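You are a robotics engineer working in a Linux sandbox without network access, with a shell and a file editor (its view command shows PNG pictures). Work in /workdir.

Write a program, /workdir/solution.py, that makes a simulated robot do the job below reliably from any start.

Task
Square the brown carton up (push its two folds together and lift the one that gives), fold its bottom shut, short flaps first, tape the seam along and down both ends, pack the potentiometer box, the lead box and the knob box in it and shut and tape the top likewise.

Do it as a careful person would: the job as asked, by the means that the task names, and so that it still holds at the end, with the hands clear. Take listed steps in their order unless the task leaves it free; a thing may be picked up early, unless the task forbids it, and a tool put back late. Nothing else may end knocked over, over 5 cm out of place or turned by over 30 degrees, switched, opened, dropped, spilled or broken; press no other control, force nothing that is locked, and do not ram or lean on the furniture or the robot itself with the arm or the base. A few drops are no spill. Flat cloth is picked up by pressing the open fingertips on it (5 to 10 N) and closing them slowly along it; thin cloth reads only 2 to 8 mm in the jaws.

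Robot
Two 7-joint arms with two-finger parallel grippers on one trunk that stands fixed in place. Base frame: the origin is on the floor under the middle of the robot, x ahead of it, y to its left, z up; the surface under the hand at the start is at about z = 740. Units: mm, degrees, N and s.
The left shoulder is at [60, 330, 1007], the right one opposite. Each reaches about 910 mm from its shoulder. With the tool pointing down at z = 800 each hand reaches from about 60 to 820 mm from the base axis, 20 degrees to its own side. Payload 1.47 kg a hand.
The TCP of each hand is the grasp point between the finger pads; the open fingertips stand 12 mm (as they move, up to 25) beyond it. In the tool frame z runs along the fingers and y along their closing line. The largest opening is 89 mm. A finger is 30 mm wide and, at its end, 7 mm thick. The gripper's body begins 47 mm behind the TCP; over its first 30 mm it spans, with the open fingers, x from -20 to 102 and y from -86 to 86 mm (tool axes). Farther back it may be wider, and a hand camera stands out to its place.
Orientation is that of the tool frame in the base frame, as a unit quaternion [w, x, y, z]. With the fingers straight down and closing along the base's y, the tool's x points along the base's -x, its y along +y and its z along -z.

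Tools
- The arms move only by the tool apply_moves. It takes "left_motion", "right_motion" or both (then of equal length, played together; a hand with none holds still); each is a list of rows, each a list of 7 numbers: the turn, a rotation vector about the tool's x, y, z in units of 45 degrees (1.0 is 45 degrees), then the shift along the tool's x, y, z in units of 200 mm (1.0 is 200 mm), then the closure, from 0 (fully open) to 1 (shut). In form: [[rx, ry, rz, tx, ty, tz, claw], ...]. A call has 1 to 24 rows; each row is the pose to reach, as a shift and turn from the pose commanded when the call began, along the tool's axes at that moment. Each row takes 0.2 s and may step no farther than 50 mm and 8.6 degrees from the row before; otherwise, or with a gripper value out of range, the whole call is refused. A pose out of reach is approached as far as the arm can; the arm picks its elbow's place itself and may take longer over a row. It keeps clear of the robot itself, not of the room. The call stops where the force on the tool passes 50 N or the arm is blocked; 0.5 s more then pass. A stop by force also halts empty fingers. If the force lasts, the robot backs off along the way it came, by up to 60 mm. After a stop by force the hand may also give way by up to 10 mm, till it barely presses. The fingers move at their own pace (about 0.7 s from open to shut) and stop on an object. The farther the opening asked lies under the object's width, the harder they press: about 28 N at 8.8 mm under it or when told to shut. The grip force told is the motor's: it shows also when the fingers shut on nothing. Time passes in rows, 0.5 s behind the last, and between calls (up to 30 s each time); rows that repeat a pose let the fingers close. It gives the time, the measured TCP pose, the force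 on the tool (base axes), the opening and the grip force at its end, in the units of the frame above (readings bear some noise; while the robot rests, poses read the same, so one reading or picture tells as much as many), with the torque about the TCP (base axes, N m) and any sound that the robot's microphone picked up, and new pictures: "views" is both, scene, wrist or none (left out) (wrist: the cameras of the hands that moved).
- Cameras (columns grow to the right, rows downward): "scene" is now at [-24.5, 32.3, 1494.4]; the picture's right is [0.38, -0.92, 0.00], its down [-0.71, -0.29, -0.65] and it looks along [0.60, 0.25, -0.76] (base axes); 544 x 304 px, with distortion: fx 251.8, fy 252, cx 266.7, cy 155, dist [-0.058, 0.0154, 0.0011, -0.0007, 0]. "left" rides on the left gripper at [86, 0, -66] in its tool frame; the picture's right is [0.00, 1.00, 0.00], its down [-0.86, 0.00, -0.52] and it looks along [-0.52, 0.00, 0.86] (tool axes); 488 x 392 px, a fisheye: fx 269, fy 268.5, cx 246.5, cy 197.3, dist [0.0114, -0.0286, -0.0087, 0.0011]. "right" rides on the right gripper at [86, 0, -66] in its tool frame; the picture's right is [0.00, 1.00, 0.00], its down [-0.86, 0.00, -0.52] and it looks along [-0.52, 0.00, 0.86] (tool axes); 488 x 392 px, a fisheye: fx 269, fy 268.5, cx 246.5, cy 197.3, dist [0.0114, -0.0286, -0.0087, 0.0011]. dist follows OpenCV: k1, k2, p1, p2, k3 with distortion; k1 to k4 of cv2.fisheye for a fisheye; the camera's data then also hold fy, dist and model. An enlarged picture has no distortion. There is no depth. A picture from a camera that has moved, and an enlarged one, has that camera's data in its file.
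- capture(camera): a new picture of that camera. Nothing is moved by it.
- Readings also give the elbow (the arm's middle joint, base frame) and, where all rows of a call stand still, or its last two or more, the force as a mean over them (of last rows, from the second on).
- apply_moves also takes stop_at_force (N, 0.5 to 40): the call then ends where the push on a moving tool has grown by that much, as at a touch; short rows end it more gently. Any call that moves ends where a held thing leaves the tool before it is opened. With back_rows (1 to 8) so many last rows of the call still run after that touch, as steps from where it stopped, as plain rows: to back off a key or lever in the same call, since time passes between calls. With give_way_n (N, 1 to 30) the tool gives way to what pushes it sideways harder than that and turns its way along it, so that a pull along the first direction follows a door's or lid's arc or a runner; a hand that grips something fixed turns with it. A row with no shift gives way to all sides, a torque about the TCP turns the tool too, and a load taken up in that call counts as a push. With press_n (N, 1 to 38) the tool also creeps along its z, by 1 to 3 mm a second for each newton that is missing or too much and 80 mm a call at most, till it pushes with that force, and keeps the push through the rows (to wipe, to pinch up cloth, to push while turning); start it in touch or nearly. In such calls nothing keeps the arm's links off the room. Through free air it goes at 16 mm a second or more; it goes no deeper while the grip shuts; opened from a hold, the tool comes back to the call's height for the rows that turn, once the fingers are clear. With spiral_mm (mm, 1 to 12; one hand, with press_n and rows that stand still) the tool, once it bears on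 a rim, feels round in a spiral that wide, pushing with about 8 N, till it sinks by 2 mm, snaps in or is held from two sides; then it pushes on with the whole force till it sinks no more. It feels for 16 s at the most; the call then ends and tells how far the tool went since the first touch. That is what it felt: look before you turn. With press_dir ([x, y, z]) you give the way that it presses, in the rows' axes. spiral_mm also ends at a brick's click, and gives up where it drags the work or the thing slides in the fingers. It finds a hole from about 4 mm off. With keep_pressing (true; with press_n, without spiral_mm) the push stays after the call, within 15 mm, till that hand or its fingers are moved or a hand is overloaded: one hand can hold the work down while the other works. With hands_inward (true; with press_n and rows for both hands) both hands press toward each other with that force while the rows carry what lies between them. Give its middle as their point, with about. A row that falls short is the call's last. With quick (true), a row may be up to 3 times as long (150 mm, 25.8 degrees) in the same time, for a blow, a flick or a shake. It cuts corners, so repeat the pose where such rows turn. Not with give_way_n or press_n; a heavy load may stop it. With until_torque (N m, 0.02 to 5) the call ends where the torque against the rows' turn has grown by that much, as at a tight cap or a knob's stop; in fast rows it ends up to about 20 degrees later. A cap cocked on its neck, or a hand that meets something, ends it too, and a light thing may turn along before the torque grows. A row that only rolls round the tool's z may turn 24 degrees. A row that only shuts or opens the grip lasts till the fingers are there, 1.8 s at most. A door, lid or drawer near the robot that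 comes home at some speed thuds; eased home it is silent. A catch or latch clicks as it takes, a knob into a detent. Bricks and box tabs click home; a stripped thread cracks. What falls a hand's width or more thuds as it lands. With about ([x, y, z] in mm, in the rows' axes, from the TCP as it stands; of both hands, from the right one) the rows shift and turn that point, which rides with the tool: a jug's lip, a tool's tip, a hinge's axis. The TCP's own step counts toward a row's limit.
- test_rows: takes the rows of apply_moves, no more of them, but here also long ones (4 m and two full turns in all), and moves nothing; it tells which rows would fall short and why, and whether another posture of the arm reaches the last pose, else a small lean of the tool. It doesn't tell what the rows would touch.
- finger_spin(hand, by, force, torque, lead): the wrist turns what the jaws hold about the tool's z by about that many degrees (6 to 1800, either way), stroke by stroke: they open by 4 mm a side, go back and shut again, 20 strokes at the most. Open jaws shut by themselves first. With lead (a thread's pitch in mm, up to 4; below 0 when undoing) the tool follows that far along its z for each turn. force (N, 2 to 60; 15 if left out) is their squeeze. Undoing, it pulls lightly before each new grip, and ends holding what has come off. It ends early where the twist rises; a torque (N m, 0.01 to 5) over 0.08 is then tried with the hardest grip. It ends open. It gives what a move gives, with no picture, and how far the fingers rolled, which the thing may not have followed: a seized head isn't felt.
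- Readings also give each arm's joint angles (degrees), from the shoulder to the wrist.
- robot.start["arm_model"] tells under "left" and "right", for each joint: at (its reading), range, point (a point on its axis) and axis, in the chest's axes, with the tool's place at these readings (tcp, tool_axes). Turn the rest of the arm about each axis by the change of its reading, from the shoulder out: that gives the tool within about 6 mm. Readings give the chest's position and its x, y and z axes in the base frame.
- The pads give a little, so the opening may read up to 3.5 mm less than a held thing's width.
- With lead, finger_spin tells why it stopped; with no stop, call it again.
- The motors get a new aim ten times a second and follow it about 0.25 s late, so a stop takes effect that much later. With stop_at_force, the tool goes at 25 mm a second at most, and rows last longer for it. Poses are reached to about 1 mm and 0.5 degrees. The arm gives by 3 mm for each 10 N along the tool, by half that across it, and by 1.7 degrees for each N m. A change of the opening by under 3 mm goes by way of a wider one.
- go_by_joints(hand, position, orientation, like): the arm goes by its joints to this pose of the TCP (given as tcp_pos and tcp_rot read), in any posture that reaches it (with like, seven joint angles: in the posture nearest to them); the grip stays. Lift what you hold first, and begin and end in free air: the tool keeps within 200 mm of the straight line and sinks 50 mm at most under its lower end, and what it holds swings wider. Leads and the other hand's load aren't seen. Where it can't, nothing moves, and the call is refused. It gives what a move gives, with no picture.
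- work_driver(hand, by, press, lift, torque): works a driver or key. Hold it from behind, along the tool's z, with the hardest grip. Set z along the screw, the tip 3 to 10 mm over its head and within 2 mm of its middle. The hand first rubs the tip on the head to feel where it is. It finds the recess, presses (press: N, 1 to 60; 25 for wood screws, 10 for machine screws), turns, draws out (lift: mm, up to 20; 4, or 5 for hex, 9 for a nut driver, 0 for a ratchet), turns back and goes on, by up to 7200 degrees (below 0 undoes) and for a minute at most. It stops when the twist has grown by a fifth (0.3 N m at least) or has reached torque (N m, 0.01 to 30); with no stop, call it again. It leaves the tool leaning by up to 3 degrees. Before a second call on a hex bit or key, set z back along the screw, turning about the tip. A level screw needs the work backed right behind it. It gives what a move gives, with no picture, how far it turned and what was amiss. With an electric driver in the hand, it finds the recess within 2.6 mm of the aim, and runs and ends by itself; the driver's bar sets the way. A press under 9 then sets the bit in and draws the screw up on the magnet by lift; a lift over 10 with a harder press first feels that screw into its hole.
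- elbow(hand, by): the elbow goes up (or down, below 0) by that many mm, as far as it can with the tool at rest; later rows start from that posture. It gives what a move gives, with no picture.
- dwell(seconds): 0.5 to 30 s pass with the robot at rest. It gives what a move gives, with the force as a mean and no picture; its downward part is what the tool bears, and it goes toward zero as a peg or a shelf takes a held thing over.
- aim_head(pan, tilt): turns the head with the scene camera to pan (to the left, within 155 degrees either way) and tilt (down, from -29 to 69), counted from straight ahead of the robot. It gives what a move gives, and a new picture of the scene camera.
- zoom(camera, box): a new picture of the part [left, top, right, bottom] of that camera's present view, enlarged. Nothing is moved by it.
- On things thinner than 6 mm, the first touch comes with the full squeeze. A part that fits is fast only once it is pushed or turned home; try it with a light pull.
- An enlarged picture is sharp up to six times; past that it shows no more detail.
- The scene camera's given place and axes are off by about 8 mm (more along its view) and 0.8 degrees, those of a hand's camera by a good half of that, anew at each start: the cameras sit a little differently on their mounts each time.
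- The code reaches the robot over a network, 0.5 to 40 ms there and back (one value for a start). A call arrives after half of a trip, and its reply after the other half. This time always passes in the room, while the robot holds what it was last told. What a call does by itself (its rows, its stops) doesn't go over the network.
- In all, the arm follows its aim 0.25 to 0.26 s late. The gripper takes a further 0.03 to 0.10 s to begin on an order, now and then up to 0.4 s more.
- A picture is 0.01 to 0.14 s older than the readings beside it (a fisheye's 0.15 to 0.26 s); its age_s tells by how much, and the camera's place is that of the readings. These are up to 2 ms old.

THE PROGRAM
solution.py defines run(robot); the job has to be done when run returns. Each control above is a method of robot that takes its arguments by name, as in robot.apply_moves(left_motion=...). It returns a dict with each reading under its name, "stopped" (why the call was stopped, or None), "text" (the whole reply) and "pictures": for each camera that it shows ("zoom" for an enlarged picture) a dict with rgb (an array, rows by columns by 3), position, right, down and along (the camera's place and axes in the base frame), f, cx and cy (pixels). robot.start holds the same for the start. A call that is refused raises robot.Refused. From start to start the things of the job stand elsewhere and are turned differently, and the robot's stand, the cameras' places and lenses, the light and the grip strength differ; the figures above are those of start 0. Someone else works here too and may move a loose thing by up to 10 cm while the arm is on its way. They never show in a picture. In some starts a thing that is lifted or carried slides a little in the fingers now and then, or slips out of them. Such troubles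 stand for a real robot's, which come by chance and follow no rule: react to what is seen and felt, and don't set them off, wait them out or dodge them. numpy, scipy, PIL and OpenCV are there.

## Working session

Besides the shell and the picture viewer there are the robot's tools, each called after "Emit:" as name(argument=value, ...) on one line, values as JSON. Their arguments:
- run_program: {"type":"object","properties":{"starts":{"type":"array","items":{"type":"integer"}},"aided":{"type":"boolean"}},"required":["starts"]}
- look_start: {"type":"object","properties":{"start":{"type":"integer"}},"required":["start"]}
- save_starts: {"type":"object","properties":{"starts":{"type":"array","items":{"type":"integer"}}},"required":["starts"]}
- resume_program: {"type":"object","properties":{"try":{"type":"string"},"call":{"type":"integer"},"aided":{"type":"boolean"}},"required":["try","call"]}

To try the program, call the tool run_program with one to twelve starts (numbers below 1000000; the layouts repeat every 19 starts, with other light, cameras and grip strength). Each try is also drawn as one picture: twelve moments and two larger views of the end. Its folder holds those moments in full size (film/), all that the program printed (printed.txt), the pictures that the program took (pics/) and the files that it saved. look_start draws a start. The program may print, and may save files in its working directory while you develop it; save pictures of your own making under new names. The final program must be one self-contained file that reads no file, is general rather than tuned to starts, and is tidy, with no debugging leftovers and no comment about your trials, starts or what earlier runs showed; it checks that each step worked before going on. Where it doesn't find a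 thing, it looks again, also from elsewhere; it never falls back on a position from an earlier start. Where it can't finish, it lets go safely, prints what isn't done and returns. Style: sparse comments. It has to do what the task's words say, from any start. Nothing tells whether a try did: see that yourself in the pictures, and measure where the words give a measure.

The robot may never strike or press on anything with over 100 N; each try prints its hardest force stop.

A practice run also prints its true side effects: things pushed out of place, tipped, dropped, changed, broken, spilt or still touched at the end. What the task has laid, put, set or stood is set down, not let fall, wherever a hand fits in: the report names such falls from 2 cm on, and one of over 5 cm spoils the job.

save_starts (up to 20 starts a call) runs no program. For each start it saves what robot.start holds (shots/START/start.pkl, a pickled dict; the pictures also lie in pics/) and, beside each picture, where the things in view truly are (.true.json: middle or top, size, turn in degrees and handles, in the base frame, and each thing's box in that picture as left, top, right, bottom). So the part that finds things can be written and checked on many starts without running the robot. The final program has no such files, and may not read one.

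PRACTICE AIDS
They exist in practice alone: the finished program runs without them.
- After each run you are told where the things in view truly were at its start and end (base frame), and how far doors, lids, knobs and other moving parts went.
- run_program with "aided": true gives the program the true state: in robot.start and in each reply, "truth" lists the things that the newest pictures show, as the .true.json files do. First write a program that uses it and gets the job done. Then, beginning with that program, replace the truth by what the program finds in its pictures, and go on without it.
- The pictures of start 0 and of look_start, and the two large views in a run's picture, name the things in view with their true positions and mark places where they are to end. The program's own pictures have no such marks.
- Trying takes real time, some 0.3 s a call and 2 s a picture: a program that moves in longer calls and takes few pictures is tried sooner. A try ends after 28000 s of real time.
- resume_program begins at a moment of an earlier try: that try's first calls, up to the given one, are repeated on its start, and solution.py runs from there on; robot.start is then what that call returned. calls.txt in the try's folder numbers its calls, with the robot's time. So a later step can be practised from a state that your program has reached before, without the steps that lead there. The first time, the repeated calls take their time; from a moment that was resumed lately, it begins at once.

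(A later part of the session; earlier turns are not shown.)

```bash
cd /workdir/dev; cat core.py; cat kin.py
```

```text
import math
import re

import cv2
import numpy as np
from scipy.spatial.transform import Rotation as Rot

HANDS = ("left", "right")
X, Y, Z = np.eye(3)
SIDE = {"left": 1, "right": -1}
TABLE, HIGH, WALL = 740.0, 1080.0, 455.0


class Failed(Exception):
    pass


def unit(v):
    v = np.asarray(v, float)
    return v / np.linalg.norm(v)


def turn(axis, deg):
    return Rot.from_rotvec(unit(axis) * math.radians(deg)).as_matrix()


def tool(z, x):
    """Tool axes with the fingers along z and the camera's side towards x."""
    z = unit(z)
    x = unit(np.asarray(x, float) - z * np.dot(x, z))
    return np.column_stack([x, np.cross(z, x), z])


def from_quat(q):
    return Rot.from_quat([q[1], q[2], q[3], q[0]]).as_matrix()


def to_quat(R):
    q = Rot.from_matrix(R).as_quat()
    return [float(q[3]), float(q[0]), float(q[1]), float(q[2])]


def rotvec(R):
    return Rot.from_matrix(R).as_rotvec(degrees=True)


def wrapped(angle, period=360):
    return (angle + period / 2) % period - period / 2


def ramp(value, off, on):
    return np.clip((value - off) / (on - off), 0, 1)


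class Arms:
    def __init__(self, robot):
        self.robot = robot
        self.now = dict(robot.start)
        self.chain = {h: Chain(robot.start, h) for h in HANDS}
        self.cmd = {h: self.pose(h) for h in HANDS}
        self.claw = {h: closure(self.width(h)) for h in HANDS}
        self.heard = ""

    def pose(self, h):
        return np.array(self.now[h + "_tcp_pos"], float), from_quat(self.now[h + "_tcp_rot"])

    def pos(self, h):
        return self.pose(h)[0]

    def width(self, h):
        return self.now[h + "_width"]

    def force(self, h):
        return np.array(self.now[h + "_wrist_force"], float)

    def joints(self, h):
        return np.array(self.now[h + "_joint angles"], float)

    def call(self, name, **kw):
        reply = getattr(self.robot, name)(**kw)
        self.now.update(reply)
        self.heard += " ".join(re.findall(r"heard: .*", reply["text"]))
        return reply

    def sync(self, *hands):
        """Later moves count from where the hands truly are, which takes out the arms' own errors."""
        for h in hands or HANDS:
            self.cmd[h] = self.pose(h)

    def jump(self, h, p, R, joints):
        reply = self.call("go_by_joints", hand=h, position=p.tolist(), orientation=to_quat(R), like=[float(v) for v in joints])
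        self.sync(h)
        if reply["stopped"]:
            raise Failed(f"the {h} arm was stopped: {reply['stopped']}")

    def jump_upright(self, h, p, R, first):
        self.jump(h, p, R, self.chain[h].posture(p, R, first)[0])

    def plan(self, h, path, wrist=80):
        """The cost of a path, and the posture at its start that suits it best."""
        return self.chain[h].plan(self.steps({h: path}, 30, 8, {h: (*path[0][:2], 0.0)})[h], wrist)

    def prepare(self, h, path, wrist=80):
        """Goes by joints to a path's start, with the elbow set for the rest of it."""
        cost, joints = self.plan(h, path, wrist)
        if cost > 600:
            raise Failed(f"the {h} hand can't reach its work")
        self.jump(h, *path[0][:2], joints)

    def steps(self, paths, mm, deg, last=None):
        """Cuts waypoints (position, axes, closure; None keeps) into rows that both hands share."""
        last = last or {h: (*self.cmd[h], self.claw[h]) for h in paths}
        out = {h: [] for h in paths}
        for i in range(max(len(p) for p in paths.values())):
            goal, n = {}, 1
            for h, path in paths.items():
                w = tuple(path[i]) + (None,) * 3 if i < len(path) else (None,) * 3
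                goal[h] = tuple(last[h][k] if w[k] is None else w[k] for k in range(3))
                far = np.linalg.norm(goal[h][0] - last[h][0]) / mm
                wide = np.linalg.norm(rotvec(last[h][1].T @ goal[h][1])) / deg
                n = max(n, math.ceil(max(far, wide) - 1e-6))
            for h in paths:
                (p0, R0, _), (p1, R1, c) = last[h], goal[h]
                v = rotvec(R0.T @ R1)
                for k in range(1, n + 1):
                    R = R0 @ Rot.from_rotvec(v * k / n, degrees=True).as_matrix()
                    out[h].append((p0 + (p1 - p0) * k / n, R, c))
                last[h] = goal[h]
        return out

    def rows(self, h, poses):
        p0, R0 = self.cmd[h]
        return [[*map(float, rotvec(R0.T @ R) / 45), *map(float, R0.T @ (p - p0) / 200), float(np.clip(c, 0, 1))]
                for p, R, c in poses]

    def play(self, mm=45.0, deg=8.0, frame=None, holding=False, **kw):
        """Plays waypoints, given in frame (origin, axes), and tells why they were stopped, if they were."""
        paths = {h: kw.pop(h) for h in HANDS if h in kw}
        if frame is not None:
            paths = {h: [framed(frame, w) for w in path] for h, path in paths.items()}
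        poses = self.steps(paths, mm, deg)
        total, i, freed = len(next(iter(poses.values()))), 0, 0
        while i < total:
            size = math.ceil((total - i) / math.ceil((total - i) / 22))
            reply = self.call("apply_moves", **{h + "_motion": self.rows(h, poses[h][i:i + size]) for h in poses}, **kw)
            why, short = reply["stopped"], re.search(r".*out of reach.*", reply["text"])
            for h in poses:
                p, R, self.claw[h] = poses[h][i + size - 1]
                self.cmd[h] = self.pose(h) if why or short or "press_n" in kw else (p, R)
            if short:
                raise Failed(short.group(0))
            # a finger that comes free of what it pushed is reported like a lost load
            if why and "held thing" in why and not holding and freed < 8:
                row = re.search(r"row (\d+)", why)
                i, freed = i + (int(row.group(1)) - 1 if row else size - 1), freed + 1
                rest = self.steps({h: poses[h][i:] for h in poses}, max(mm, 20), deg)
                poses, total, i = rest, len(next(iter(rest.values()))), 0
            elif why:
                return why
            else:
                i += size
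        return None

    def move(self, **kw):
        why = self.play(**kw)
        if why:
            raise Failed(f"a move was stopped: {why}")

    def hover(self, **kw):
        self.move(**kw)
        self.sync(*[h for h in HANDS if h in kw])

    def shift(self, by, *hands, **kw):
        self.move(**{h: [(self.cmd[h][0] + by,)] for h in hands}, **kw)


def framed(frame, waypoint):
    p, R, claw = (*waypoint, None, None)[:3]
    return frame[0] + frame[1] @ p, None if R is None else frame[1] @ R, claw


def overhead(waypoint):
    p, R = waypoint[:2]
    return np.array([np.clip(p[0], 380, 580), min(p[1], 330), max(p[2], HIGH)]), tool(-Z, R[:, 0])


def from_above(path):
    return [(overhead(path[0])[0], path[0][1]), *path, overhead(path[-1])]


def frame_at(pose, height=0.0):
    return np.array([pose[0], pose[1], TABLE + height]), turn(Z, pose[2])


def tip(width):
    """How far the fingertips stand beyond the TCP at this opening."""
    return math.sqrt(3600 - (width / 2 - 6) ** 2) - 34.3


def closure(width):
    return 1 - width / 89


class Chain:
    """One arm's kinematics in the base frame."""

    def __init__(self, start, h):
        m = start["arm_model"][h]
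        o, C = np.array(start["chest position"], float), np.array(start["chest axes"], float).T
        self.side = SIDE[h]
        self.at = np.array(m["at"], float)
        self.lo, self.hi = np.array(m["range"], float).T
        self.point = np.array(m["point"]) @ C.T + o
        self.axis = np.array([unit(C @ a) for a in np.array(m["axis"], float)])
        self.tcp = C @ np.array(m["tcp"]) + o
        self.axes = Rot.from_matrix(C @ np.array(m["tool_axes"]).T).as_matrix()

    def forward(self, q):
        R, t = np.eye(3), np.zeros(3)
        points, axes = [], []
        turns = Rot.from_rotvec(self.axis * np.radians(q - self.at)[:, None]).as_matrix()
        for p, a, Q in zip(self.point, self.axis, turns):
            points.append(R @ p + t)
            axes.append(R @ a)
            t = R @ (p - Q @ p) + t
            R = R @ Q
        return R @ self.tcp + t, R @ self.axes, np.array(points), np.array(axes)

    def inverse(self, p, R, q, rounds=40, free=np.ones(7)):
        """The least change of the free joints that reaches the pose, and by how much it misses."""
        q = np.array(q, float)
        for left in range(rounds, -1, -1):
            p1, R1, points, axes = self.forward(q)
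            e = np.r_[(p - p1) / 300, np.radians(rotvec(R @ R1.T))]
            if np.linalg.norm(e) < 2e-3 or not left:
                break
            J = np.r_[np.cross(axes, p1 - points).T / 300, axes.T] * free
            dq = np.degrees(J.T @ np.linalg.solve(J @ J.T + 3e-4 * np.eye(6), e))
            q = np.clip(q + dq * min(1, 15 / (np.abs(dq).max() + 1e-9)), self.lo + 1, self.hi - 1)
        return q, 300 * np.linalg.norm(e)

    def posture(self, p, R, first, wrist=80):
        """The posture for a pose with the first joint at that angle and the wrist bent that way, and its miss."""
        out = p - self.point[0]
        bearing = math.degrees(math.atan2(-self.side * out[1], out[0]))
        roll = wrapped(math.degrees(math.atan2(self.side * R[1, 0], R[0, 0])) + bearing)
        return self.inverse(p, R, [first, 20, bearing - first, 140 - wrist / 3, 0, wrist, roll], free=np.r_[0, np.ones(6)])

    def strain(self, q, wall):
        """How near a posture is to the joints' ends, to a straight wrist, to the mast and to the wall on the left."""
        _, _, points, axes = self.forward(q)
        elbow, wrist = points[3], points[4]
        leftmost = max(elbow[1] + 100 * abs(axes[3, 1]) + 55, wrist[1] + 80)
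        mast = min(np.hypot(*(elbow + (wrist - elbow) * t)[:2]) for t in (0, 0.3, 0.6, 1))
        return (4 * max(leftmost - wall, 0) + 2 * max(165 - mast, 0) + 0.25 * max(1230 - elbow[2], 0)
                + 4 * max(12 - np.minimum(q - self.lo, self.hi - q).min(), 0) + max(25 - abs(q[5]), 0))

    def plan(self, poses, wrist=80):
        """The cost and the posture for the first pose from which the arm follows the others best."""
        wall = max(WALL, max(p[1] for p, *_ in poses) + 75)
        best = np.inf, None
        for first in range(20 if self.side > 0 else -40, 161, 10):
            start, miss = self.posture(*poses[0][:2], first, wrist)
            if miss > 2 or self.side > 0 and start[1] < 3:
                continue
            q, worst, travel = start, 0.0, 0.0
            for p, R, _ in poses:
                new, miss = self.inverse(p, R, q, 4)
                worst = max(worst, self.strain(new, wall) + 20 * miss + 2 * max(np.abs(new - q).max() - 20, 0))
                travel, q = travel + 0.03 * np.linalg.norm(new - q), new
                if worst + travel > best[0]:
                    break
            else:
                best = worst + travel, start
        return best
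```

```bash
cd /workdir/dev; cat job.py
```

```text
def rise(angle):
    """Direction of a short wall of the lying carton, which rises from flat by angle."""
    return math.sin(math.radians(angle)) * Z - math.cos(math.radians(angle)) * Y


def side_grip(point, n, d, width=60, lean=26):
    """Pose that lays the edges of both fingertips on a wall with outward normal n, coming along d."""
    R = tool(math.cos(math.radians(lean)) * d - math.sin(math.radians(lean)) * n, n)
    return point - R @ [-15, 0, tip(width)], R, closure(width)


def leaning(side, out, along=np.zeros(3)):
    """Fingers down with the camera towards side, the hand leaning that way by out degrees."""
    return tool(-Z - math.tan(math.radians(out)) * side - along, side)


def on_flap(hinge, n, angle, r, R, off=0.0):
    """Pose of a shut hand whose tip bears, from the side n, on a flap that is folded away by angle."""
    a = math.radians(angle)
    e, m = math.cos(a) * Z - math.sin(a) * n, math.sin(a) * Z + math.cos(a) * n
    return hinge + r * e + (off + 1.75 + np.abs(m @ R) @ [15, 7, 0]) * m - tip(0) * R[:, 2], R, 1.0


def on_tips(point, R, width):
    """Pose with the middle between the fingertips over point and their lowest edge at its height."""
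    return point + (np.abs(R[2]) @ [15, width / 2 + 7, 0]) * Z - tip(width) * R[:, 2], R, closure(width)


def rolling_at(roller, phi):
    """The gun's frame with its roller there and its handle raised by phi from pointing at the robot."""
    axes = turn(Y, phi) @ np.column_stack([X, Z, -Y])
    return roller - axes @ ROLLER, axes


def give(phi):
    """How far the held gun's roller yields to a force, in mm a newton."""
    axes = rolling_at(ROLLER, phi)[1]
    return axes @ np.diag([0.4, 2.2, 0]) @ axes.T


def moved(waypoint, by):
    return (waypoint[0] + by, *waypoint[1:])


def both(*poses):
    return {h: [pose[h] for pose in poses] for h in HANDS}


def alike(a, b, within):
    return np.abs(np.subtract(a, b)[:3] * [1, 1, 2]).max() < within


OUTWARD = {h: tool(-Z, s * Y) for h, s in SIDE.items()}
READY = {h: np.array([450, 270 * s, 1220.0]) for h, s in SIDE.items()}
ON_FLAPS, ON_END, ON_BOTTOM = 126.0, 113.7, 53.0
HAND = np.vstack([block((77, 108), (-13, 13), (-66,)), block((-15, 15), (-84, 84), (-60,)), block((-54,), (-15, 15), (-100,))])
BOX_GRIP = np.array([-12, 0, 42.0]), leaning(X, -10)
ROLLER = np.array([141.8, -51.5, 29])
# the gun's frame in the hand's: held aslant, its handle's end bears on the gripper and can't sink
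GRIP = leaning(X, -48).T @ [55, 17, -29] + 6 * Z, leaning(X, -48).T
ON_SHOW = rolling_at(np.array([500, -230, 900]), 80)
GUN_WAY = [(np.array([470, -330, 850.0]), tool(X - 0.7 * Z, X)), (np.array([470, -330, 1080.0]), tool(-Z, X)),
           (np.array([500, -300, 1080.0]), tool(-Z, -Y))]


class Job:
    def __init__(self, robot):
        self.arms = Arms(robot)
        self.eyes = Eyes(self.arms)
        self.carton = self.shape = self.place = self.gun = self.held = None

    def stand_back(self, *hands):
        A = self.arms
        hands = [h for h in hands or HANDS if np.linalg.norm(A.pos(h) - READY[h]) > 20]
        if hands:
            A.move(**{h: [(*overhead(A.cmd[h]), 0.0)] for h in hands})
        for h in hands:
            A.jump_upright(h, READY[h], OUTWARD[h], 135 if h == "left" else 15)

    def see(self, what, hue, model, guess, spread=(), **kw):
        values = self.eyes.find(hue, model, guess, spread, **kw)
        if values is None:
            raise Failed(f"the {what} can't be seen as expected")
        note(self, what, values)
        return values

    def see_carton(self, model, angles=(), spread=25, **kw):
        """Measures the carton's place and the model's angles, and gives these."""
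        values = self.see("carton", "brown", model, np.r_[self.carton, angles], [spread] * len(angles), **kw)
        self.carton, self.shape = values[:3], model(*values[3:])
        return values[3:]

    def unmoved(self, hue, model, pose, cameras):
        for camera in cameras:
            values, share = self.eyes.measure(hue, model, pose, camera=camera)
            note(self, "unmoved? %s %.2f" % (camera, share), values - pose)
            if share > 0.25 and alike(values, pose, 6 if camera == "scene" else 10):
                return True
        return False

    def approach(self, paths, height=0.0):
        """Takes the hands to the second waypoints of paths by the carton, anew if it is moved meanwhile; gives its frame."""
        A, steady = self.arms, False
        for _ in range(4):
            before, F = self.carton, frame_at(self.carton, height)
            for h, path in paths.items():
                A.prepare(h, from_above([framed(F, w) for w in path]))
            A.hover(frame=F, **{h: path[:2] for h, path in paths.items()})
            if steady or self.unmoved("brown", lambda: self.shape, before, ("scene", *paths)):
                return F
            A.move(frame=F, **{h: path[:1] for h, path in paths.items()})
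            self.stand_back(*paths)
            self.see_carton(lambda: self.shape)
            steady = alike(before, self.carton, 5)
        raise Failed("the carton doesn't stay in its place")

    def survey(self):
        A, E = self.arms, self.eyes
        A.jump_upright("right", READY["right"], OUTWARD["right"], 15)
        # the left elbow swings over with the hand well inward, clear of the wall
        for first in (-45, 135):
            A.jump_upright("left", np.array([420, 90, 1150.0]), OUTWARD["left"], first)
        self.stand_back()
        A.call("aim_head", pan=0, tilt=52)
        for camera in ("scene", *HANDS):
            E.look(camera)
        for shift in (0, 50, -40):
            spots = {"left": ([440, 130, 890], [400, 75, 1000]), "right": ([420, -250, 880], [380, -75, 1000])}
            shown = {h: [(p + shift * X, tool([0.3, -s, -0.9], [0.7, s, 0]), 0.0) for p in spots[h]] for h, s in SIDE.items()}
            for h in HANDS:
                A.prepare(h, from_above(shown[h]))
            views = []
            for k in range(2):
                A.move(**{h: [shown[h][k]] * 3 for h in HANDS})
                views += [(E.close_up(E.tips(h), 40), E.tips(h)) for h in HANDS]
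            A.move(**{h: [(np.array([500, 190 * s, 980.0]), OUTWARD[h])] * 3 for h, s in SIDE.items()})
            for h in HANDS:
                E.calibrate(h, [(E.look(h), E.tips(h))])
            self.stand_back()
            if E.calibrate("scene", views):
                break
        else:
            raise Failed("the head's camera doesn't show the fingers")
        note(self, "cameras", np.r_[E.error["scene"], E.error["left"], E.error["right"]])
        self.carton = (480, 0, 0)
        self.see_carton(flat_model, turns=range(-80, 91, 5), known=False)
        self.gun = self.see("tape gun", "gun", gun_model, (520, -350, 0), turns=range(-180, 180, 10), known=False)
        self.place = Room(E.look()).work_place()
        note(self, "place", self.place)

    def make_room(self):
        """Slides the flat carton under the fingertips till there is room beside its folds."""
        A = self.arms
        for _ in range(2):
            goal = Room(self.eyes.look()).squaring_pose(self.carton, self.place)
            if np.allclose(goal, self.carton):
                return
            note(self, "slide to", goal)

            def over(height):
                return {h: on_tips([0, 125 * s, 11 + height], OUTWARD[h], 60) for h, s in SIDE.items()}
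            F = self.approach(both(over(125), over(45)))
            A.move(frame=F, **both(over(5)), mm=12)
            depth = -1.5
            while depth < 9 and min(A.force(h)[2] for h in HANDS) < 5:
                depth += 1.5
                A.move(frame=F, **both(*[over(-depth)] * 3))
            state(self, "pressed")
            way = [frame_at(self.carton + (goal - self.carton) * t) for t in np.linspace(0, 1, 6)]
            A.move(**{h: [framed(step, w) for step in way] for h, w in over(-depth).items()}, mm=10, deg=2.5)
            state(self, "slid")
            A.shift(40 * Z, *HANDS)
            self.stand_back()
            self.carton = goal
            self.see_carton(flat_model)

    def pop_open(self):
        """Pushes the folds together and lifts the right one, which gives."""
        A = self.arms
        corner, claw = np.array([-15, 0, tip(70)]), closure(70)

        def left(y, z, lean=4):
            R = turn(X, -lean) @ OUTWARD["left"]
            return np.array([0, y, z]) - R @ corner, R, claw

        def right(point):
            R = turn(X, -6) @ OUTWARD["right"]
            return point - R @ corner, R, claw
        F = self.approach({"left": [left(193, 160), left(193, 75), left(189, 9, 14), left(197, 100, 14)], "right": [right([0, -193, z]) for z in (160, 75, 0)]})
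        A.hover(frame=F, left=[left(193, 15)], right=[right([0, -193, 13.5])], mm=15, stop_at_force=12)
        A.move(frame=F, left=[left(193, 3), left(189, 3)], right=[right([0, -193, 1.5]), right([0, -173, 1.5])], mm=4)
        state(self, "pushed")
        A.move(frame=F, right=[right([0, y, z]) for y, z in ((-173, 21.5), (-149, 21.5), (-169, 31.5))], mm=4)
        state(self, "popped")
        hinge = np.array([0, -32, -6])
        angles = np.linspace(20, 75, 12)
        A.move(frame=F, right=[right(hinge + 144 * rise(a)) for a in angles],
               left=[left(189, np.interp(a, [20, 75], [3, 9]), np.interp(a, [20, 75], [4, 14])) for a in angles])
        state(self, "75")
        A.move(frame=F, right=[right(hinge + 150 * rise(a)) for a in (65, 55, 45, 40)] + [right(hinge + 150 * rise(40) + [0, -30, 40])])
        A.move(frame=F, left=[left(197, 12, 14), left(197, 100, 14)])
        self.carton = np.r_[framed(F, ([0, 77, 0],))[0][:2], self.carton[2]]

    def overfold(self, start, seconds):
        """Hooks the upper right fold and holds the walls well past square, since they spring back."""
        A = self.arms
        H, slide = turn(X, 15) @ tool(-Z, X), 80 if start < 45 else 0

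        def slid(a):
            return -slide * ramp(a, 42, 86) * Y

        def hook(a, down, y=0.0):
            return np.array([0, y - 109, 3 - down]) + 150 * rise(a) + slid(a) - H @ [0, 30, tip(60)], H, closure(60)

        def stop(a, off=0.0, up=0.0):
            R = turn(X, -np.interp(a, [50, 88], [14, 25])) @ OUTWARD["left"]
            return np.array([0, 112 + off, np.interp(a, [50, 88], [9, 26]) + up]) + slid(a) - R @ [-15, 0, tip(70)], R, closure(70)
        if start < 70:
            F = self.approach({"left": [stop(20, 8, 140), stop(20, 8, 40), stop(20), stop(88), stop(88, 120, 220)],
                               "right": [hook(start, -140, -16), hook(start, -45, -16), hook(88, 8), hook(134, 19)]})
            A.move(frame=F, left=[stop(20, 8), stop(20, 2)], right=[hook(start, 9, -14)], mm=10)
            angles = np.linspace(start, 88, 16)
            A.move(frame=F, left=[stop(a) for a in angles], right=[hook(a, 8, np.interp(a, [30, 60], [9, 3])) for a in angles])
            state(self, "88")
            A.move(frame=F, right=[hook(88, 17)], mm=3)
            A.move(frame=F, left=[stop(88, 25, 40), stop(88, 120, 220)])
            self.stand_back("left")
        else:
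            F = self.approach({"right": [hook(start, -120, -12), hook(start, -30, -12), hook(134, 19)]})
            A.move(frame=F, right=[hook(start, 6, -10), hook(start, 8), hook(88, 17)], mm=5)
        state(self, "press")
        A.play(frame=F, right=[hook(a, 19) for a in np.linspace(90, 134, 12)], stop_at_force=25)
        A.call("dwell", seconds=seconds)
        state(self, "peak")
        A.move(frame=F, right=[hook(a, 12) for a in np.linspace(130, 88, 8)] + [hook(88, 12), hook(88, -40)], mm=12)
        self.carton = np.r_[framed(F, (slid(90),))[0][:2], self.carton[2]]

    def square(self):
        angle = 0.0
        for _ in range(6):
            if angle < 12:
                self.make_room()
                self.pop_open()
                expected = 25
            else:
                self.overfold(angle, 20 if angle < 80 else 10)
                expected = 88
            self.stand_back()
            angle, = self.see_carton(tube_model, [expected])
            if abs(angle - 88.5) < 4.5:
                return
            if angle < 12:
                self.carton = np.r_[framed(frame_at(self.carton), ([0, -74, 0],))[0][:2], self.carton[2]]
                self.see_carton(flat_model)
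        raise Failed("the carton doesn't stay square")

    def carry(self, height, n, half, d, path):
        """Squeezes the carton at that height between the walls that face n (in its frame), and takes it
        through the (grip's middle, turn) waypoints that path gives for its frame onto the table."""
        A = self.arms

        def grips(gap, at=np.zeros(3), Q=np.eye(3)):
            return {h: side_grip(at + Q @ n * s * (half + gap), Q @ n * s, Q @ d) for h, s in SIDE.items()}

        def squeeze():
            return (A.force("left") - A.force("right")) @ F[1] @ n / 2

        def away(at, Q):
            return grips(45, at + 70 * Z - 40 * X, Q)
        F = frame_at(self.carton, height)
        ahead = [(F[1].T @ (at - F[0]), F[1].T @ Q) for at, Q in path(*F)]
        F = self.approach(both(grips(45, 100 * Z), grips(24), *[grips(0, *w) for w in ahead], away(*ahead[-1])), height)
        gap = 0.0
        A.move(frame=F, **both(*[grips(gap)] * 3), mm=5)
        while squeeze() < 8.5:
            gap -= np.clip((10.5 - squeeze()) / 2.2, 1, 4)
            if gap < -14:
                raise Failed("the carton isn't between the hands")
            A.move(frame=F, **both(*[grips(gap)] * 3))
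        state(self, "squeezed %.1f" % gap)
        *way, (at, Q) = path(*F)
        A.move(**both(*[grips(gap, *w) for w in way], grips(gap, at + 10 * Z, Q)), mm=20)
        state(self, "carried")
        A.play(**both(grips(gap, at - 7 * Z, Q)), mm=1.5, stop_at_force=3)
        state(self, "set %.1f" % (A.pos("left")[2] - grips(gap, at, Q)["left"][0][2]))
        A.move(**both(grips(4, at, Q), grips(22, at, Q)), mm=6)
        A.move(**both(away(at, Q)))
        self.stand_back()

    def tip_over(self, half, heights, x):
        """Turns the carton a quarter turn, its near side up; heights are its middle's before, between and after."""
        end = np.array([x, self.place[1], TABLE + heights[2]])

        def path(start, axes):
            yaw, way = rotvec(axes)[2], [(start + 20 * Z, axes)]
            for t in np.linspace(0, 1, 13)[1:]:
                at = start + (end - start) * t
                at[2] = max(at[2] + 20, TABLE + np.interp(t, [0, 0.25, 0.8, 1], np.repeat(heights, [1, 2, 1])))
                way.append((at, turn(Z, yaw * (1 - t)) @ turn(Y, 90 * t)))
            return way + [(end, way[-1][1])]
        self.carry(heights[0], Y, half, turn(Y, -35) @ -Z, path)
        self.carton = np.r_[end[:2], 0]

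    def straighten(self, middle, model):
        """Turns the standing carton till its seam points at the robot, and sets it on the work place."""
        for _ in range(5):
            self.carton[2] = wrapped(self.carton[2], 180)
            self.see_carton(model)
            yaw = self.carton[2]
            if abs(yaw) < 4 and np.abs((self.carton[:2] - self.place) / [15, 25]).max() < 1:
                return
            n, half, by = (Y, 78.7, -yaw) if abs(yaw) < 52 else (np.sign(yaw) * X, 113.7, np.sign(yaw) * 43 - yaw)
            end = np.r_[self.place, TABLE + middle + 10]

            def path(start, axes):
                way = [(start + (end - start) * t + 12 * Z, turn(Z, by * t) @ axes) for t in np.linspace(0, 1, 7)]
                return way + [(end, way[-1][1])]
            self.carry(middle + 10, n, half, -Z, path)
            self.carton = np.r_[self.place, yaw + by]
        raise Failed("the carton doesn't stand straight")

    def stand_up(self):
        self.tip_over(113.7, (78.7, 163, ON_FLAPS), self.place[0] - 25)
        self.carton[2] = 90
        self.straighten(ON_FLAPS, lambda: open_model(ON_FLAPS))

    def turn_over(self):
        self.tip_over(78.7, (ON_FLAPS, 182, ON_END), self.place[0] - 10)
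        self.see_carton(lying_model)
        self.tip_over(78.7, (ON_END, 138, ON_BOTTOM + 8), self.place[0])
        self.straighten(ON_BOTTOM, lambda: open_model(ON_BOTTOM))
```

```bash
cd /workdir/dev; cat job2.py job3.py
```

```text
    def fold_short(self, middle, splay):
        """Holds the short upper flaps past flat till they stay down."""
        A = self.arms

        def at(a, off=0.0, up=0.0):
            return {h: on_flap(112 * s * X + (47 + up) * Z, s * X, a, np.interp(a, [0, 90], [64, 50]),
                               tool(0.14 * X - 0.09 * s * Y - Z, s * X), off) for h, s in SIDE.items()}
        F = self.approach(both(at(0, 18, 45), at(0, 18, 28), at(130), at(0, 0, 45)), middle)
        A.move(frame=F, **both(at(0, 15), *[at(a) for a in np.linspace(0, 130, 17)]), stop_at_force=25)
        state(self, "short"); snap(self)
        A.call("dwell", seconds=30)
        A.move(frame=F, **both(*[at(a) for a in (120, 110, 100, 90, 80)], at(80, 0, 30), at(0, 0, 45)))
        self.stand_back()
        self.see_carton(lambda: open_model(middle, 90, 90, -splay, -splay))

    def fold_long(self, middle, splay):
        """Folds the long flaps from both sides at once, and gives the angle that they spring back to."""
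        A = self.arms

        def at(a, off=0.0, up=0.0):
            return {h: on_flap(77 * s * Y + (51 + up) * Z, s * Y, a, np.interp(a, [0, 60, 90], [68, 52, 46]), leaning(s * Y, 27), off)
                    for h, s in SIDE.items()}
        out, up = 76 * math.sin(math.radians(splay)) + 18, 76 * math.cos(math.radians(splay)) - 86
        F = self.approach(both(at(0, out, 50), at(0, out, 30), at(0, out, up), at(90), at(0, 20, 50)), middle)
        A.move(frame=F, **both(at(0, out, up), *[at(a) for a in np.linspace(0, 90, 13)], at(90, -2)), stop_at_force=20)
        state(self, "long"); snap(self)
        A.call("dwell", seconds=15)
        A.move(frame=F, **both(*[at(a) for a in (80, 70, 60, 50, 40)], at(0, 20, 50)))
        self.stand_back()
        angle, = self.see_carton(lambda a: open_model(middle, 90, 90, a, a), [55], 15)
        if not 40 < angle < 95:
            raise Failed("the flaps aren't folded")
        return angle

    def hand_for(self, gun):
        """The right hand's pose that puts the held gun at a frame."""
        R = gun[1] @ self.held[1].T
        return gun[0] - R @ self.held[0], R

    def pick_gun(self):
        A = self.arms
        for _ in range(4):
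            self.stand_back()
            self.gun = self.see("tape gun", "gun", gun_model, self.gun, turns=range(-180, 180, 10))
            self.held = GRIP
            p, R = self.hand_for(frame_at(self.gun))
            A.prepare("right", [(p + 120 * Z, R), (p, R), (p + 70 * Z, R), *GUN_WAY, self.hand_for(ON_SHOW)], wrist=-50)
            A.hover(right=[(p + 45 * Z, R, closure(60))])
            if not self.unmoved("gun", gun_model, self.gun, ("right", "scene")):
                A.shift(100 * Z, "right")
                continue
            A.move(right=[(p, R)], mm=5, stop_at_force=10)
            A.move(right=[(p, R, 1.0)] * 2)
            state(self, "gripped")
            if abs(A.width("right") - 22) < 4:
                A.move(right=[(p + 30 * Z,)], mm=10, holding=True)
                A.move(right=[(p + 70 * Z,), *GUN_WAY], mm=30, deg=6, holding=True)
                return
            A.move(right=[(p, R, closure(60))] * 2 + [(p + 130 * Z,)])
        raise Failed("the tape gun can't be gripped")

    def check_grip(self):
        """Measures how the gun has slid and turned between the pads."""
        A, E = self.arms, self.eyes
        self.held = GRIP
        A.hover(right=[self.hand_for(ON_SHOW)] * 3, mm=30, deg=6, holding=True)

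        def held(v):
            return turn(Y, v[2]) @ GRIP[0] + GRIP[1] @ [v[0], 0, v[1]], turn(Y, v[2]) @ GRIP[1]

        def solids(v):
            origin, axes = framed(A.pose("right"), held(v))[:2]
            return [s @ axes.T + origin for s in gun_model()]
        pic = E.close_up(solids([0, 0, 0]), 40)
        values, share = fit([colour(pic, "gun")], lambda v: [[project(pic, s) for s in solids(v)]], np.zeros(3), [10, 3, 4], REACHES)
        note_grip(self, pic, solids(values), values, share, held(values))
        if share < 0.2:
            raise Failed("the tape gun can't be seen in the hand")
        self.held = held(values)

    def put_gun(self):
        A = self.arms
        p, R = self.hand_for(frame_at(self.gun))
        A.hover(right=[*GUN_WAY[::-1], (p + 70 * Z, R), (p + 25 * Z,)], mm=30, deg=6, holding=True)
        A.play(right=[(p - 6 * Z, R)], mm=3, stop_at_force=4, holding=True)
        state(self, "gun down %.1f" % (A.pos("right") - p)[2])
        p = A.cmd["right"][0]
        A.move(right=[(p, R, closure(60))] * 3 + [(p + 40 * Z,), (p + 150 * Z,)], mm=20)
        self.held = None
        A.jump_upright("right", READY["right"], OUTWARD["right"], 15)
        self.gun = self.see("tape gun", "gun", gun_model, self.gun)

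    def tape(self, middle, rest):
        """Rolls the tape up the far wall, along the seam and down the near wall; the long flaps rest at that angle."""
        A = self.arms
        self.pick_gun()
        self.check_grip()
        lean, upright = leaning(X, -35), tool(-Z, X)

        def hold(a, press=0.0):
            return on_tips([-60, 0, 53 + 54 * math.cos(math.radians(a)) - press], lean, 2 * (77 - 54 * math.sin(math.radians(a))))

        def back(x, y, z):
            return np.array([x + 15, y, z + tip(89)]), upright, 0.0
        aside = [moved(hold(90), [-15, 0, 40]), moved(hold(90), [-15, 150, 90])]
        behind = [back(0, 190, 130), back(122, 150, 110), back(122, 0, 90), back(122, 0, 10)]
        F = self.approach({"left": [moved(hold(rest), 90 * Z), moved(hold(rest), 30 * Z), hold(90), *aside, *behind]}, middle)
        A.move(frame=F, left=[moved(hold(rest), 10 * Z), *[hold(a) for a in np.linspace(rest, 90, 6)], hold(90, 5)], mm=8, stop_at_force=25)
        state(self, "held"); snap(self)
        offset = np.zeros(3)

        def roller(x, z, facing, push, phi):
            """The hand's pose that makes the roller push on the point x, z of a face with that normal."""
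            n = turn(Y, -facing) @ X
            return self.hand_for(rolling_at([x, 0, z] + 12 * n - push * give(phi) @ n + offset, phi))

        def roll(*stations):
            for *passed, (x, z, facing, push, phi) in stations:
                A.move(frame=F, right=[roller(*s) for s in passed] + [roller(x, z, facing, push, phi)] * 2, mm=5, deg=3, holding=True, stop_at_force=20)
                n = turn(Y, -facing) @ X
                felt = (A.force("right") - free) @ F[1] @ n
                if facing % 90 == 0:
                    offset[:] += np.clip(0.7 * (felt - push) * (n @ give(phi) @ n), -4, 4) * n
                note_roll(self, x, z, facing, felt, offset, free)
        coming = [moved(roller(90, 90, 0, 0, 72), -120 * Y), roller(126, 75, 0, 0, 76), roller(126, 25, 0, 0, 86), roller(126, -8, 0, 0, 88)]
        ahead = [roller(110, 53, 90, 6, 85), roller(-85, 53, 90, 6, 42), roller(-114, -20, 180, 4, 40), roller(-150, -20, 180, 0, 60), roller(-150, 90, 180, 0, 60)]
        shown = A.joints("right")
        A.prepare("right", [self.hand_for(ON_SHOW), *[framed(F, w) for w in coming + ahead], self.hand_for(ON_SHOW)])
        A.hover(frame=F, right=coming[:2], mm=30, deg=6, holding=True)
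        A.hover(frame=F, right=coming[2:], mm=15, deg=4, holding=True)
        A.call("dwell", seconds=1)
        free, A.heard = A.force("right"), ""
        roll([(113.7, -8, 0, 3, 88)], [(113.7, -8, 0, 5, 88)], *[[(113.7, z, 0, 5, 88)] for z in (5, 25, 42)],
             [(113.7, 48.8, 0, 5, 88), (113.7, 48.8, 30, 5, 87), (110, 52.8, 60, 5, 86), (110, 52.8, 90, 6, 85), (100, 52.8, 90, 6, 84)],
             *[[(x, 52.8, 90, 7, 82)] for x in (85, 60, 35)])
        if "rip" not in A.heard:
            raise Failed("no tape comes off the roll")
        A.move(frame=F, left=[*aside, behind[0]])
        roll(*[[(x, 52.8, 90, 6, phi)] for x, phi in ((10, 74), (-15, 64), (-40, 54), (-65, 46), (-85, 42))])
        A.hover(frame=F, left=behind[1:3])
        A.move(frame=F, left=[behind[3], back(114, 0, 10)], mm=10)
        state(self, "backed"); snap(self)
        roll([(-100, 52.8, 90, 4.5, 40)],
             [(-110, 52.8, 90, 4, 40), (-110, 52.8, 120, 4, 40), (-113.7, 48.8, 150, 4, 40), (-113.7, 48.8, 180, 4, 40), (-113.7, 40, 180, 4.5, 40)],
             *[[(-113.7, z, 180, 4.5, 40)] for z in (30, 15, -2, -20)])
        self.save("cut%d" % middle)
        self.cut(F, roller, back, shown)

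    def cut(self, F, roller, back, shown):
        A = self.arms
        A.heard = ""
        A.move(frame=F, right=[roller(-130, -20, 180, 0, 40)], mm=4, holding=True)
        for phi in (50, 60, 70):
            A.move(frame=F, right=[roller(-130 - (phi - 40) * 0.9, -20, 180, 0, phi)], mm=4, deg=3, holding=True)
            state(self, "tilt %d %s" % (phi, A.heard))
            if "snap" in A.heard:
                break
        A.move(frame=F, right=[roller(-150, 90, 180, 0, 60)], mm=10, holding=True)
        state(self, "away " + A.heard)
        if "snap" not in A.heard:
            raise Failed("the tape isn't cut")
        A.move(frame=F, left=[back(122, 0, 10), back(122, 0, 90), back(80, 190, 150)])
        self.stand_back("left")
        A.move(right=[self.hand_for(ON_SHOW)], mm=30, deg=6, holding=True)
        A.jump("right", *self.hand_for(ON_SHOW), shown)
        self.put_gun()

    def splay(self):
        """Bends the long top flaps outward, so that the hand fits in."""
        A = self.arms

        def spread(a, off=0.0, up=0.0):
            return {h: on_flap(77 * s * Y + (51 + up) * Z, -s * Y, a, np.interp(a, [0, 70], [62, 52]), leaning(s * Y, 27), off)
                    for h, s in SIDE.items()}
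        F = self.approach(both(spread(0, -50, 110), spread(0, 14, 50), spread(75), spread(35, 0, 90)), ON_BOTTOM)
        A.move(frame=F, **both(spread(0, 14), *[spread(a) for a in np.linspace(0, 75, 11)]), stop_at_force=20)
        state(self, "splayed"); snap(self)
        A.call("dwell", seconds=12)
        A.move(frame=F, **both(*[spread(a) for a in (65, 55, 45, 35)], spread(35, 0, 90)))
        self.stand_back()
        angle, = self.see_carton(lambda a: open_model(ON_BOTTOM, 0, 0, -a, -a), [45], 15)
        if angle < 30:
            raise Failed("the top flaps don't stay open")
        return angle

    def box_way(self, box):
        """The best of the grips on a box, and the way round that it goes into the carton."""
        A, options = self.arms, []
        inward = unit(np.r_[A.chain["left"].point[0][:2] - box[:2], 0])
        for flip in (0, 180):
            B = frame_at(box + [0, 0, flip])
            for lean in (0, 5, 10, 15):
                tilt = turn(B[1][:, 0], -lean * np.sign(inward @ B[1][:, 1]))
                p, R, _ = framed((B[0] + 25 * Z, tilt @ B[1]), moved(BOX_GRIP, -25 * Z))
                hand = HAND @ R.T + p
                near = np.abs((hand - frame_at(self.carton)[0]) @ frame_at(self.carton)[1])[:, :2] - [115, 140]
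                crowding = max(hand[:, 1].max() - max(WALL, box[1] + 70), 0) + max(15 - near.max(1).min(), 0)
                for yaw in (90, -90):
                    inside = framed(frame_at(self.carton + [0, 0, yaw]), BOX_GRIP)
                    way = [(p + 190 * Z, R), (p, R), (p + 210 * Z, R), moved(inside, 215 * Z), inside]
                    options.append((A.plan("left", from_above(way))[0] + 2 * crowding + 4 * lean, way[:2], yaw))
                if min(option[0] for option in options[-2:]) < 40 + 2 * crowding:
                    break
        _, (above, grip), yaw = min(options, key=lambda option: option[0])
        return above, grip, yaw

    def pack(self, name, x, floor):
        """Lays a box across the carton, x from its middle and with its underside floor over the table."""
        A, hue = self.arms, BOXES[name]
        for _ in range(5):
            self.stand_back()
            box = self.see(name, hue, box_model, (500, 300, 0), turns=range(-90, 90, 10), known=False)
            above, grip, yaw = self.box_way(box)

            def inside(x, up):
                return framed(frame_at(self.carton), framed(([x, 0, floor + up], turn(Z, yaw)), BOX_GRIP))
            A.prepare("left", from_above([above, grip, moved(grip, 210 * Z), inside(0, 215 - floor), inside(x, 0)]))
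            A.hover(left=[(*above, closure(80)), moved(grip, 60 * Z)])
            if not self.unmoved(hue, box_model, box, ("left", "scene")):
                A.move(left=[above])
                continue
            A.move(left=[moved(grip, 30 * Z)], mm=15)
            A.move(left=[grip], mm=5, stop_at_force=10)
            A.move(left=[(*grip, 1.0)] * 2)
            state(self, "gripped")
            if abs(A.width("left") - 51) > 4:
                A.move(left=[(*grip, closure(80))] * 2 + [above])
                continue
            A.move(left=[moved(grip, 30 * Z)], mm=10, holding=True)
            A.hover(left=[moved(grip, 210 * Z), inside(0.55 * x, 215 - floor)], mm=30, holding=True)
            self.unmoved("brown", lambda: self.shape, self.carton, ("scene", "left"))
            A.move(left=[inside(0.55 * x, 35), inside(x, 30), inside(x, 10)], mm=8, stop_at_force=10, holding=True)
            state(self, "in")
            A.play(left=[inside(x, -8)], mm=2, stop_at_force=3, holding=True)
            state(self, "down %.1f" % (A.pos("left") - inside(x, 0)[0])[2])
            p = A.cmd["left"][0]
            A.move(left=[(p, None, closure(59))] * 3 + [inside(x, 26), inside(0.55 * x, 40), inside(0.55 * x, 190 - floor)], mm=15)
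            self.stand_back()
            self.see_carton(lambda: self.shape)
            return
        raise Failed(f"the {name} can't be gripped")

    def fill(self):
        for name, x, floor in zip(BOXES, (35, -35, 0), (7, 7, 47)):
            self.pack(name, x, floor)
```

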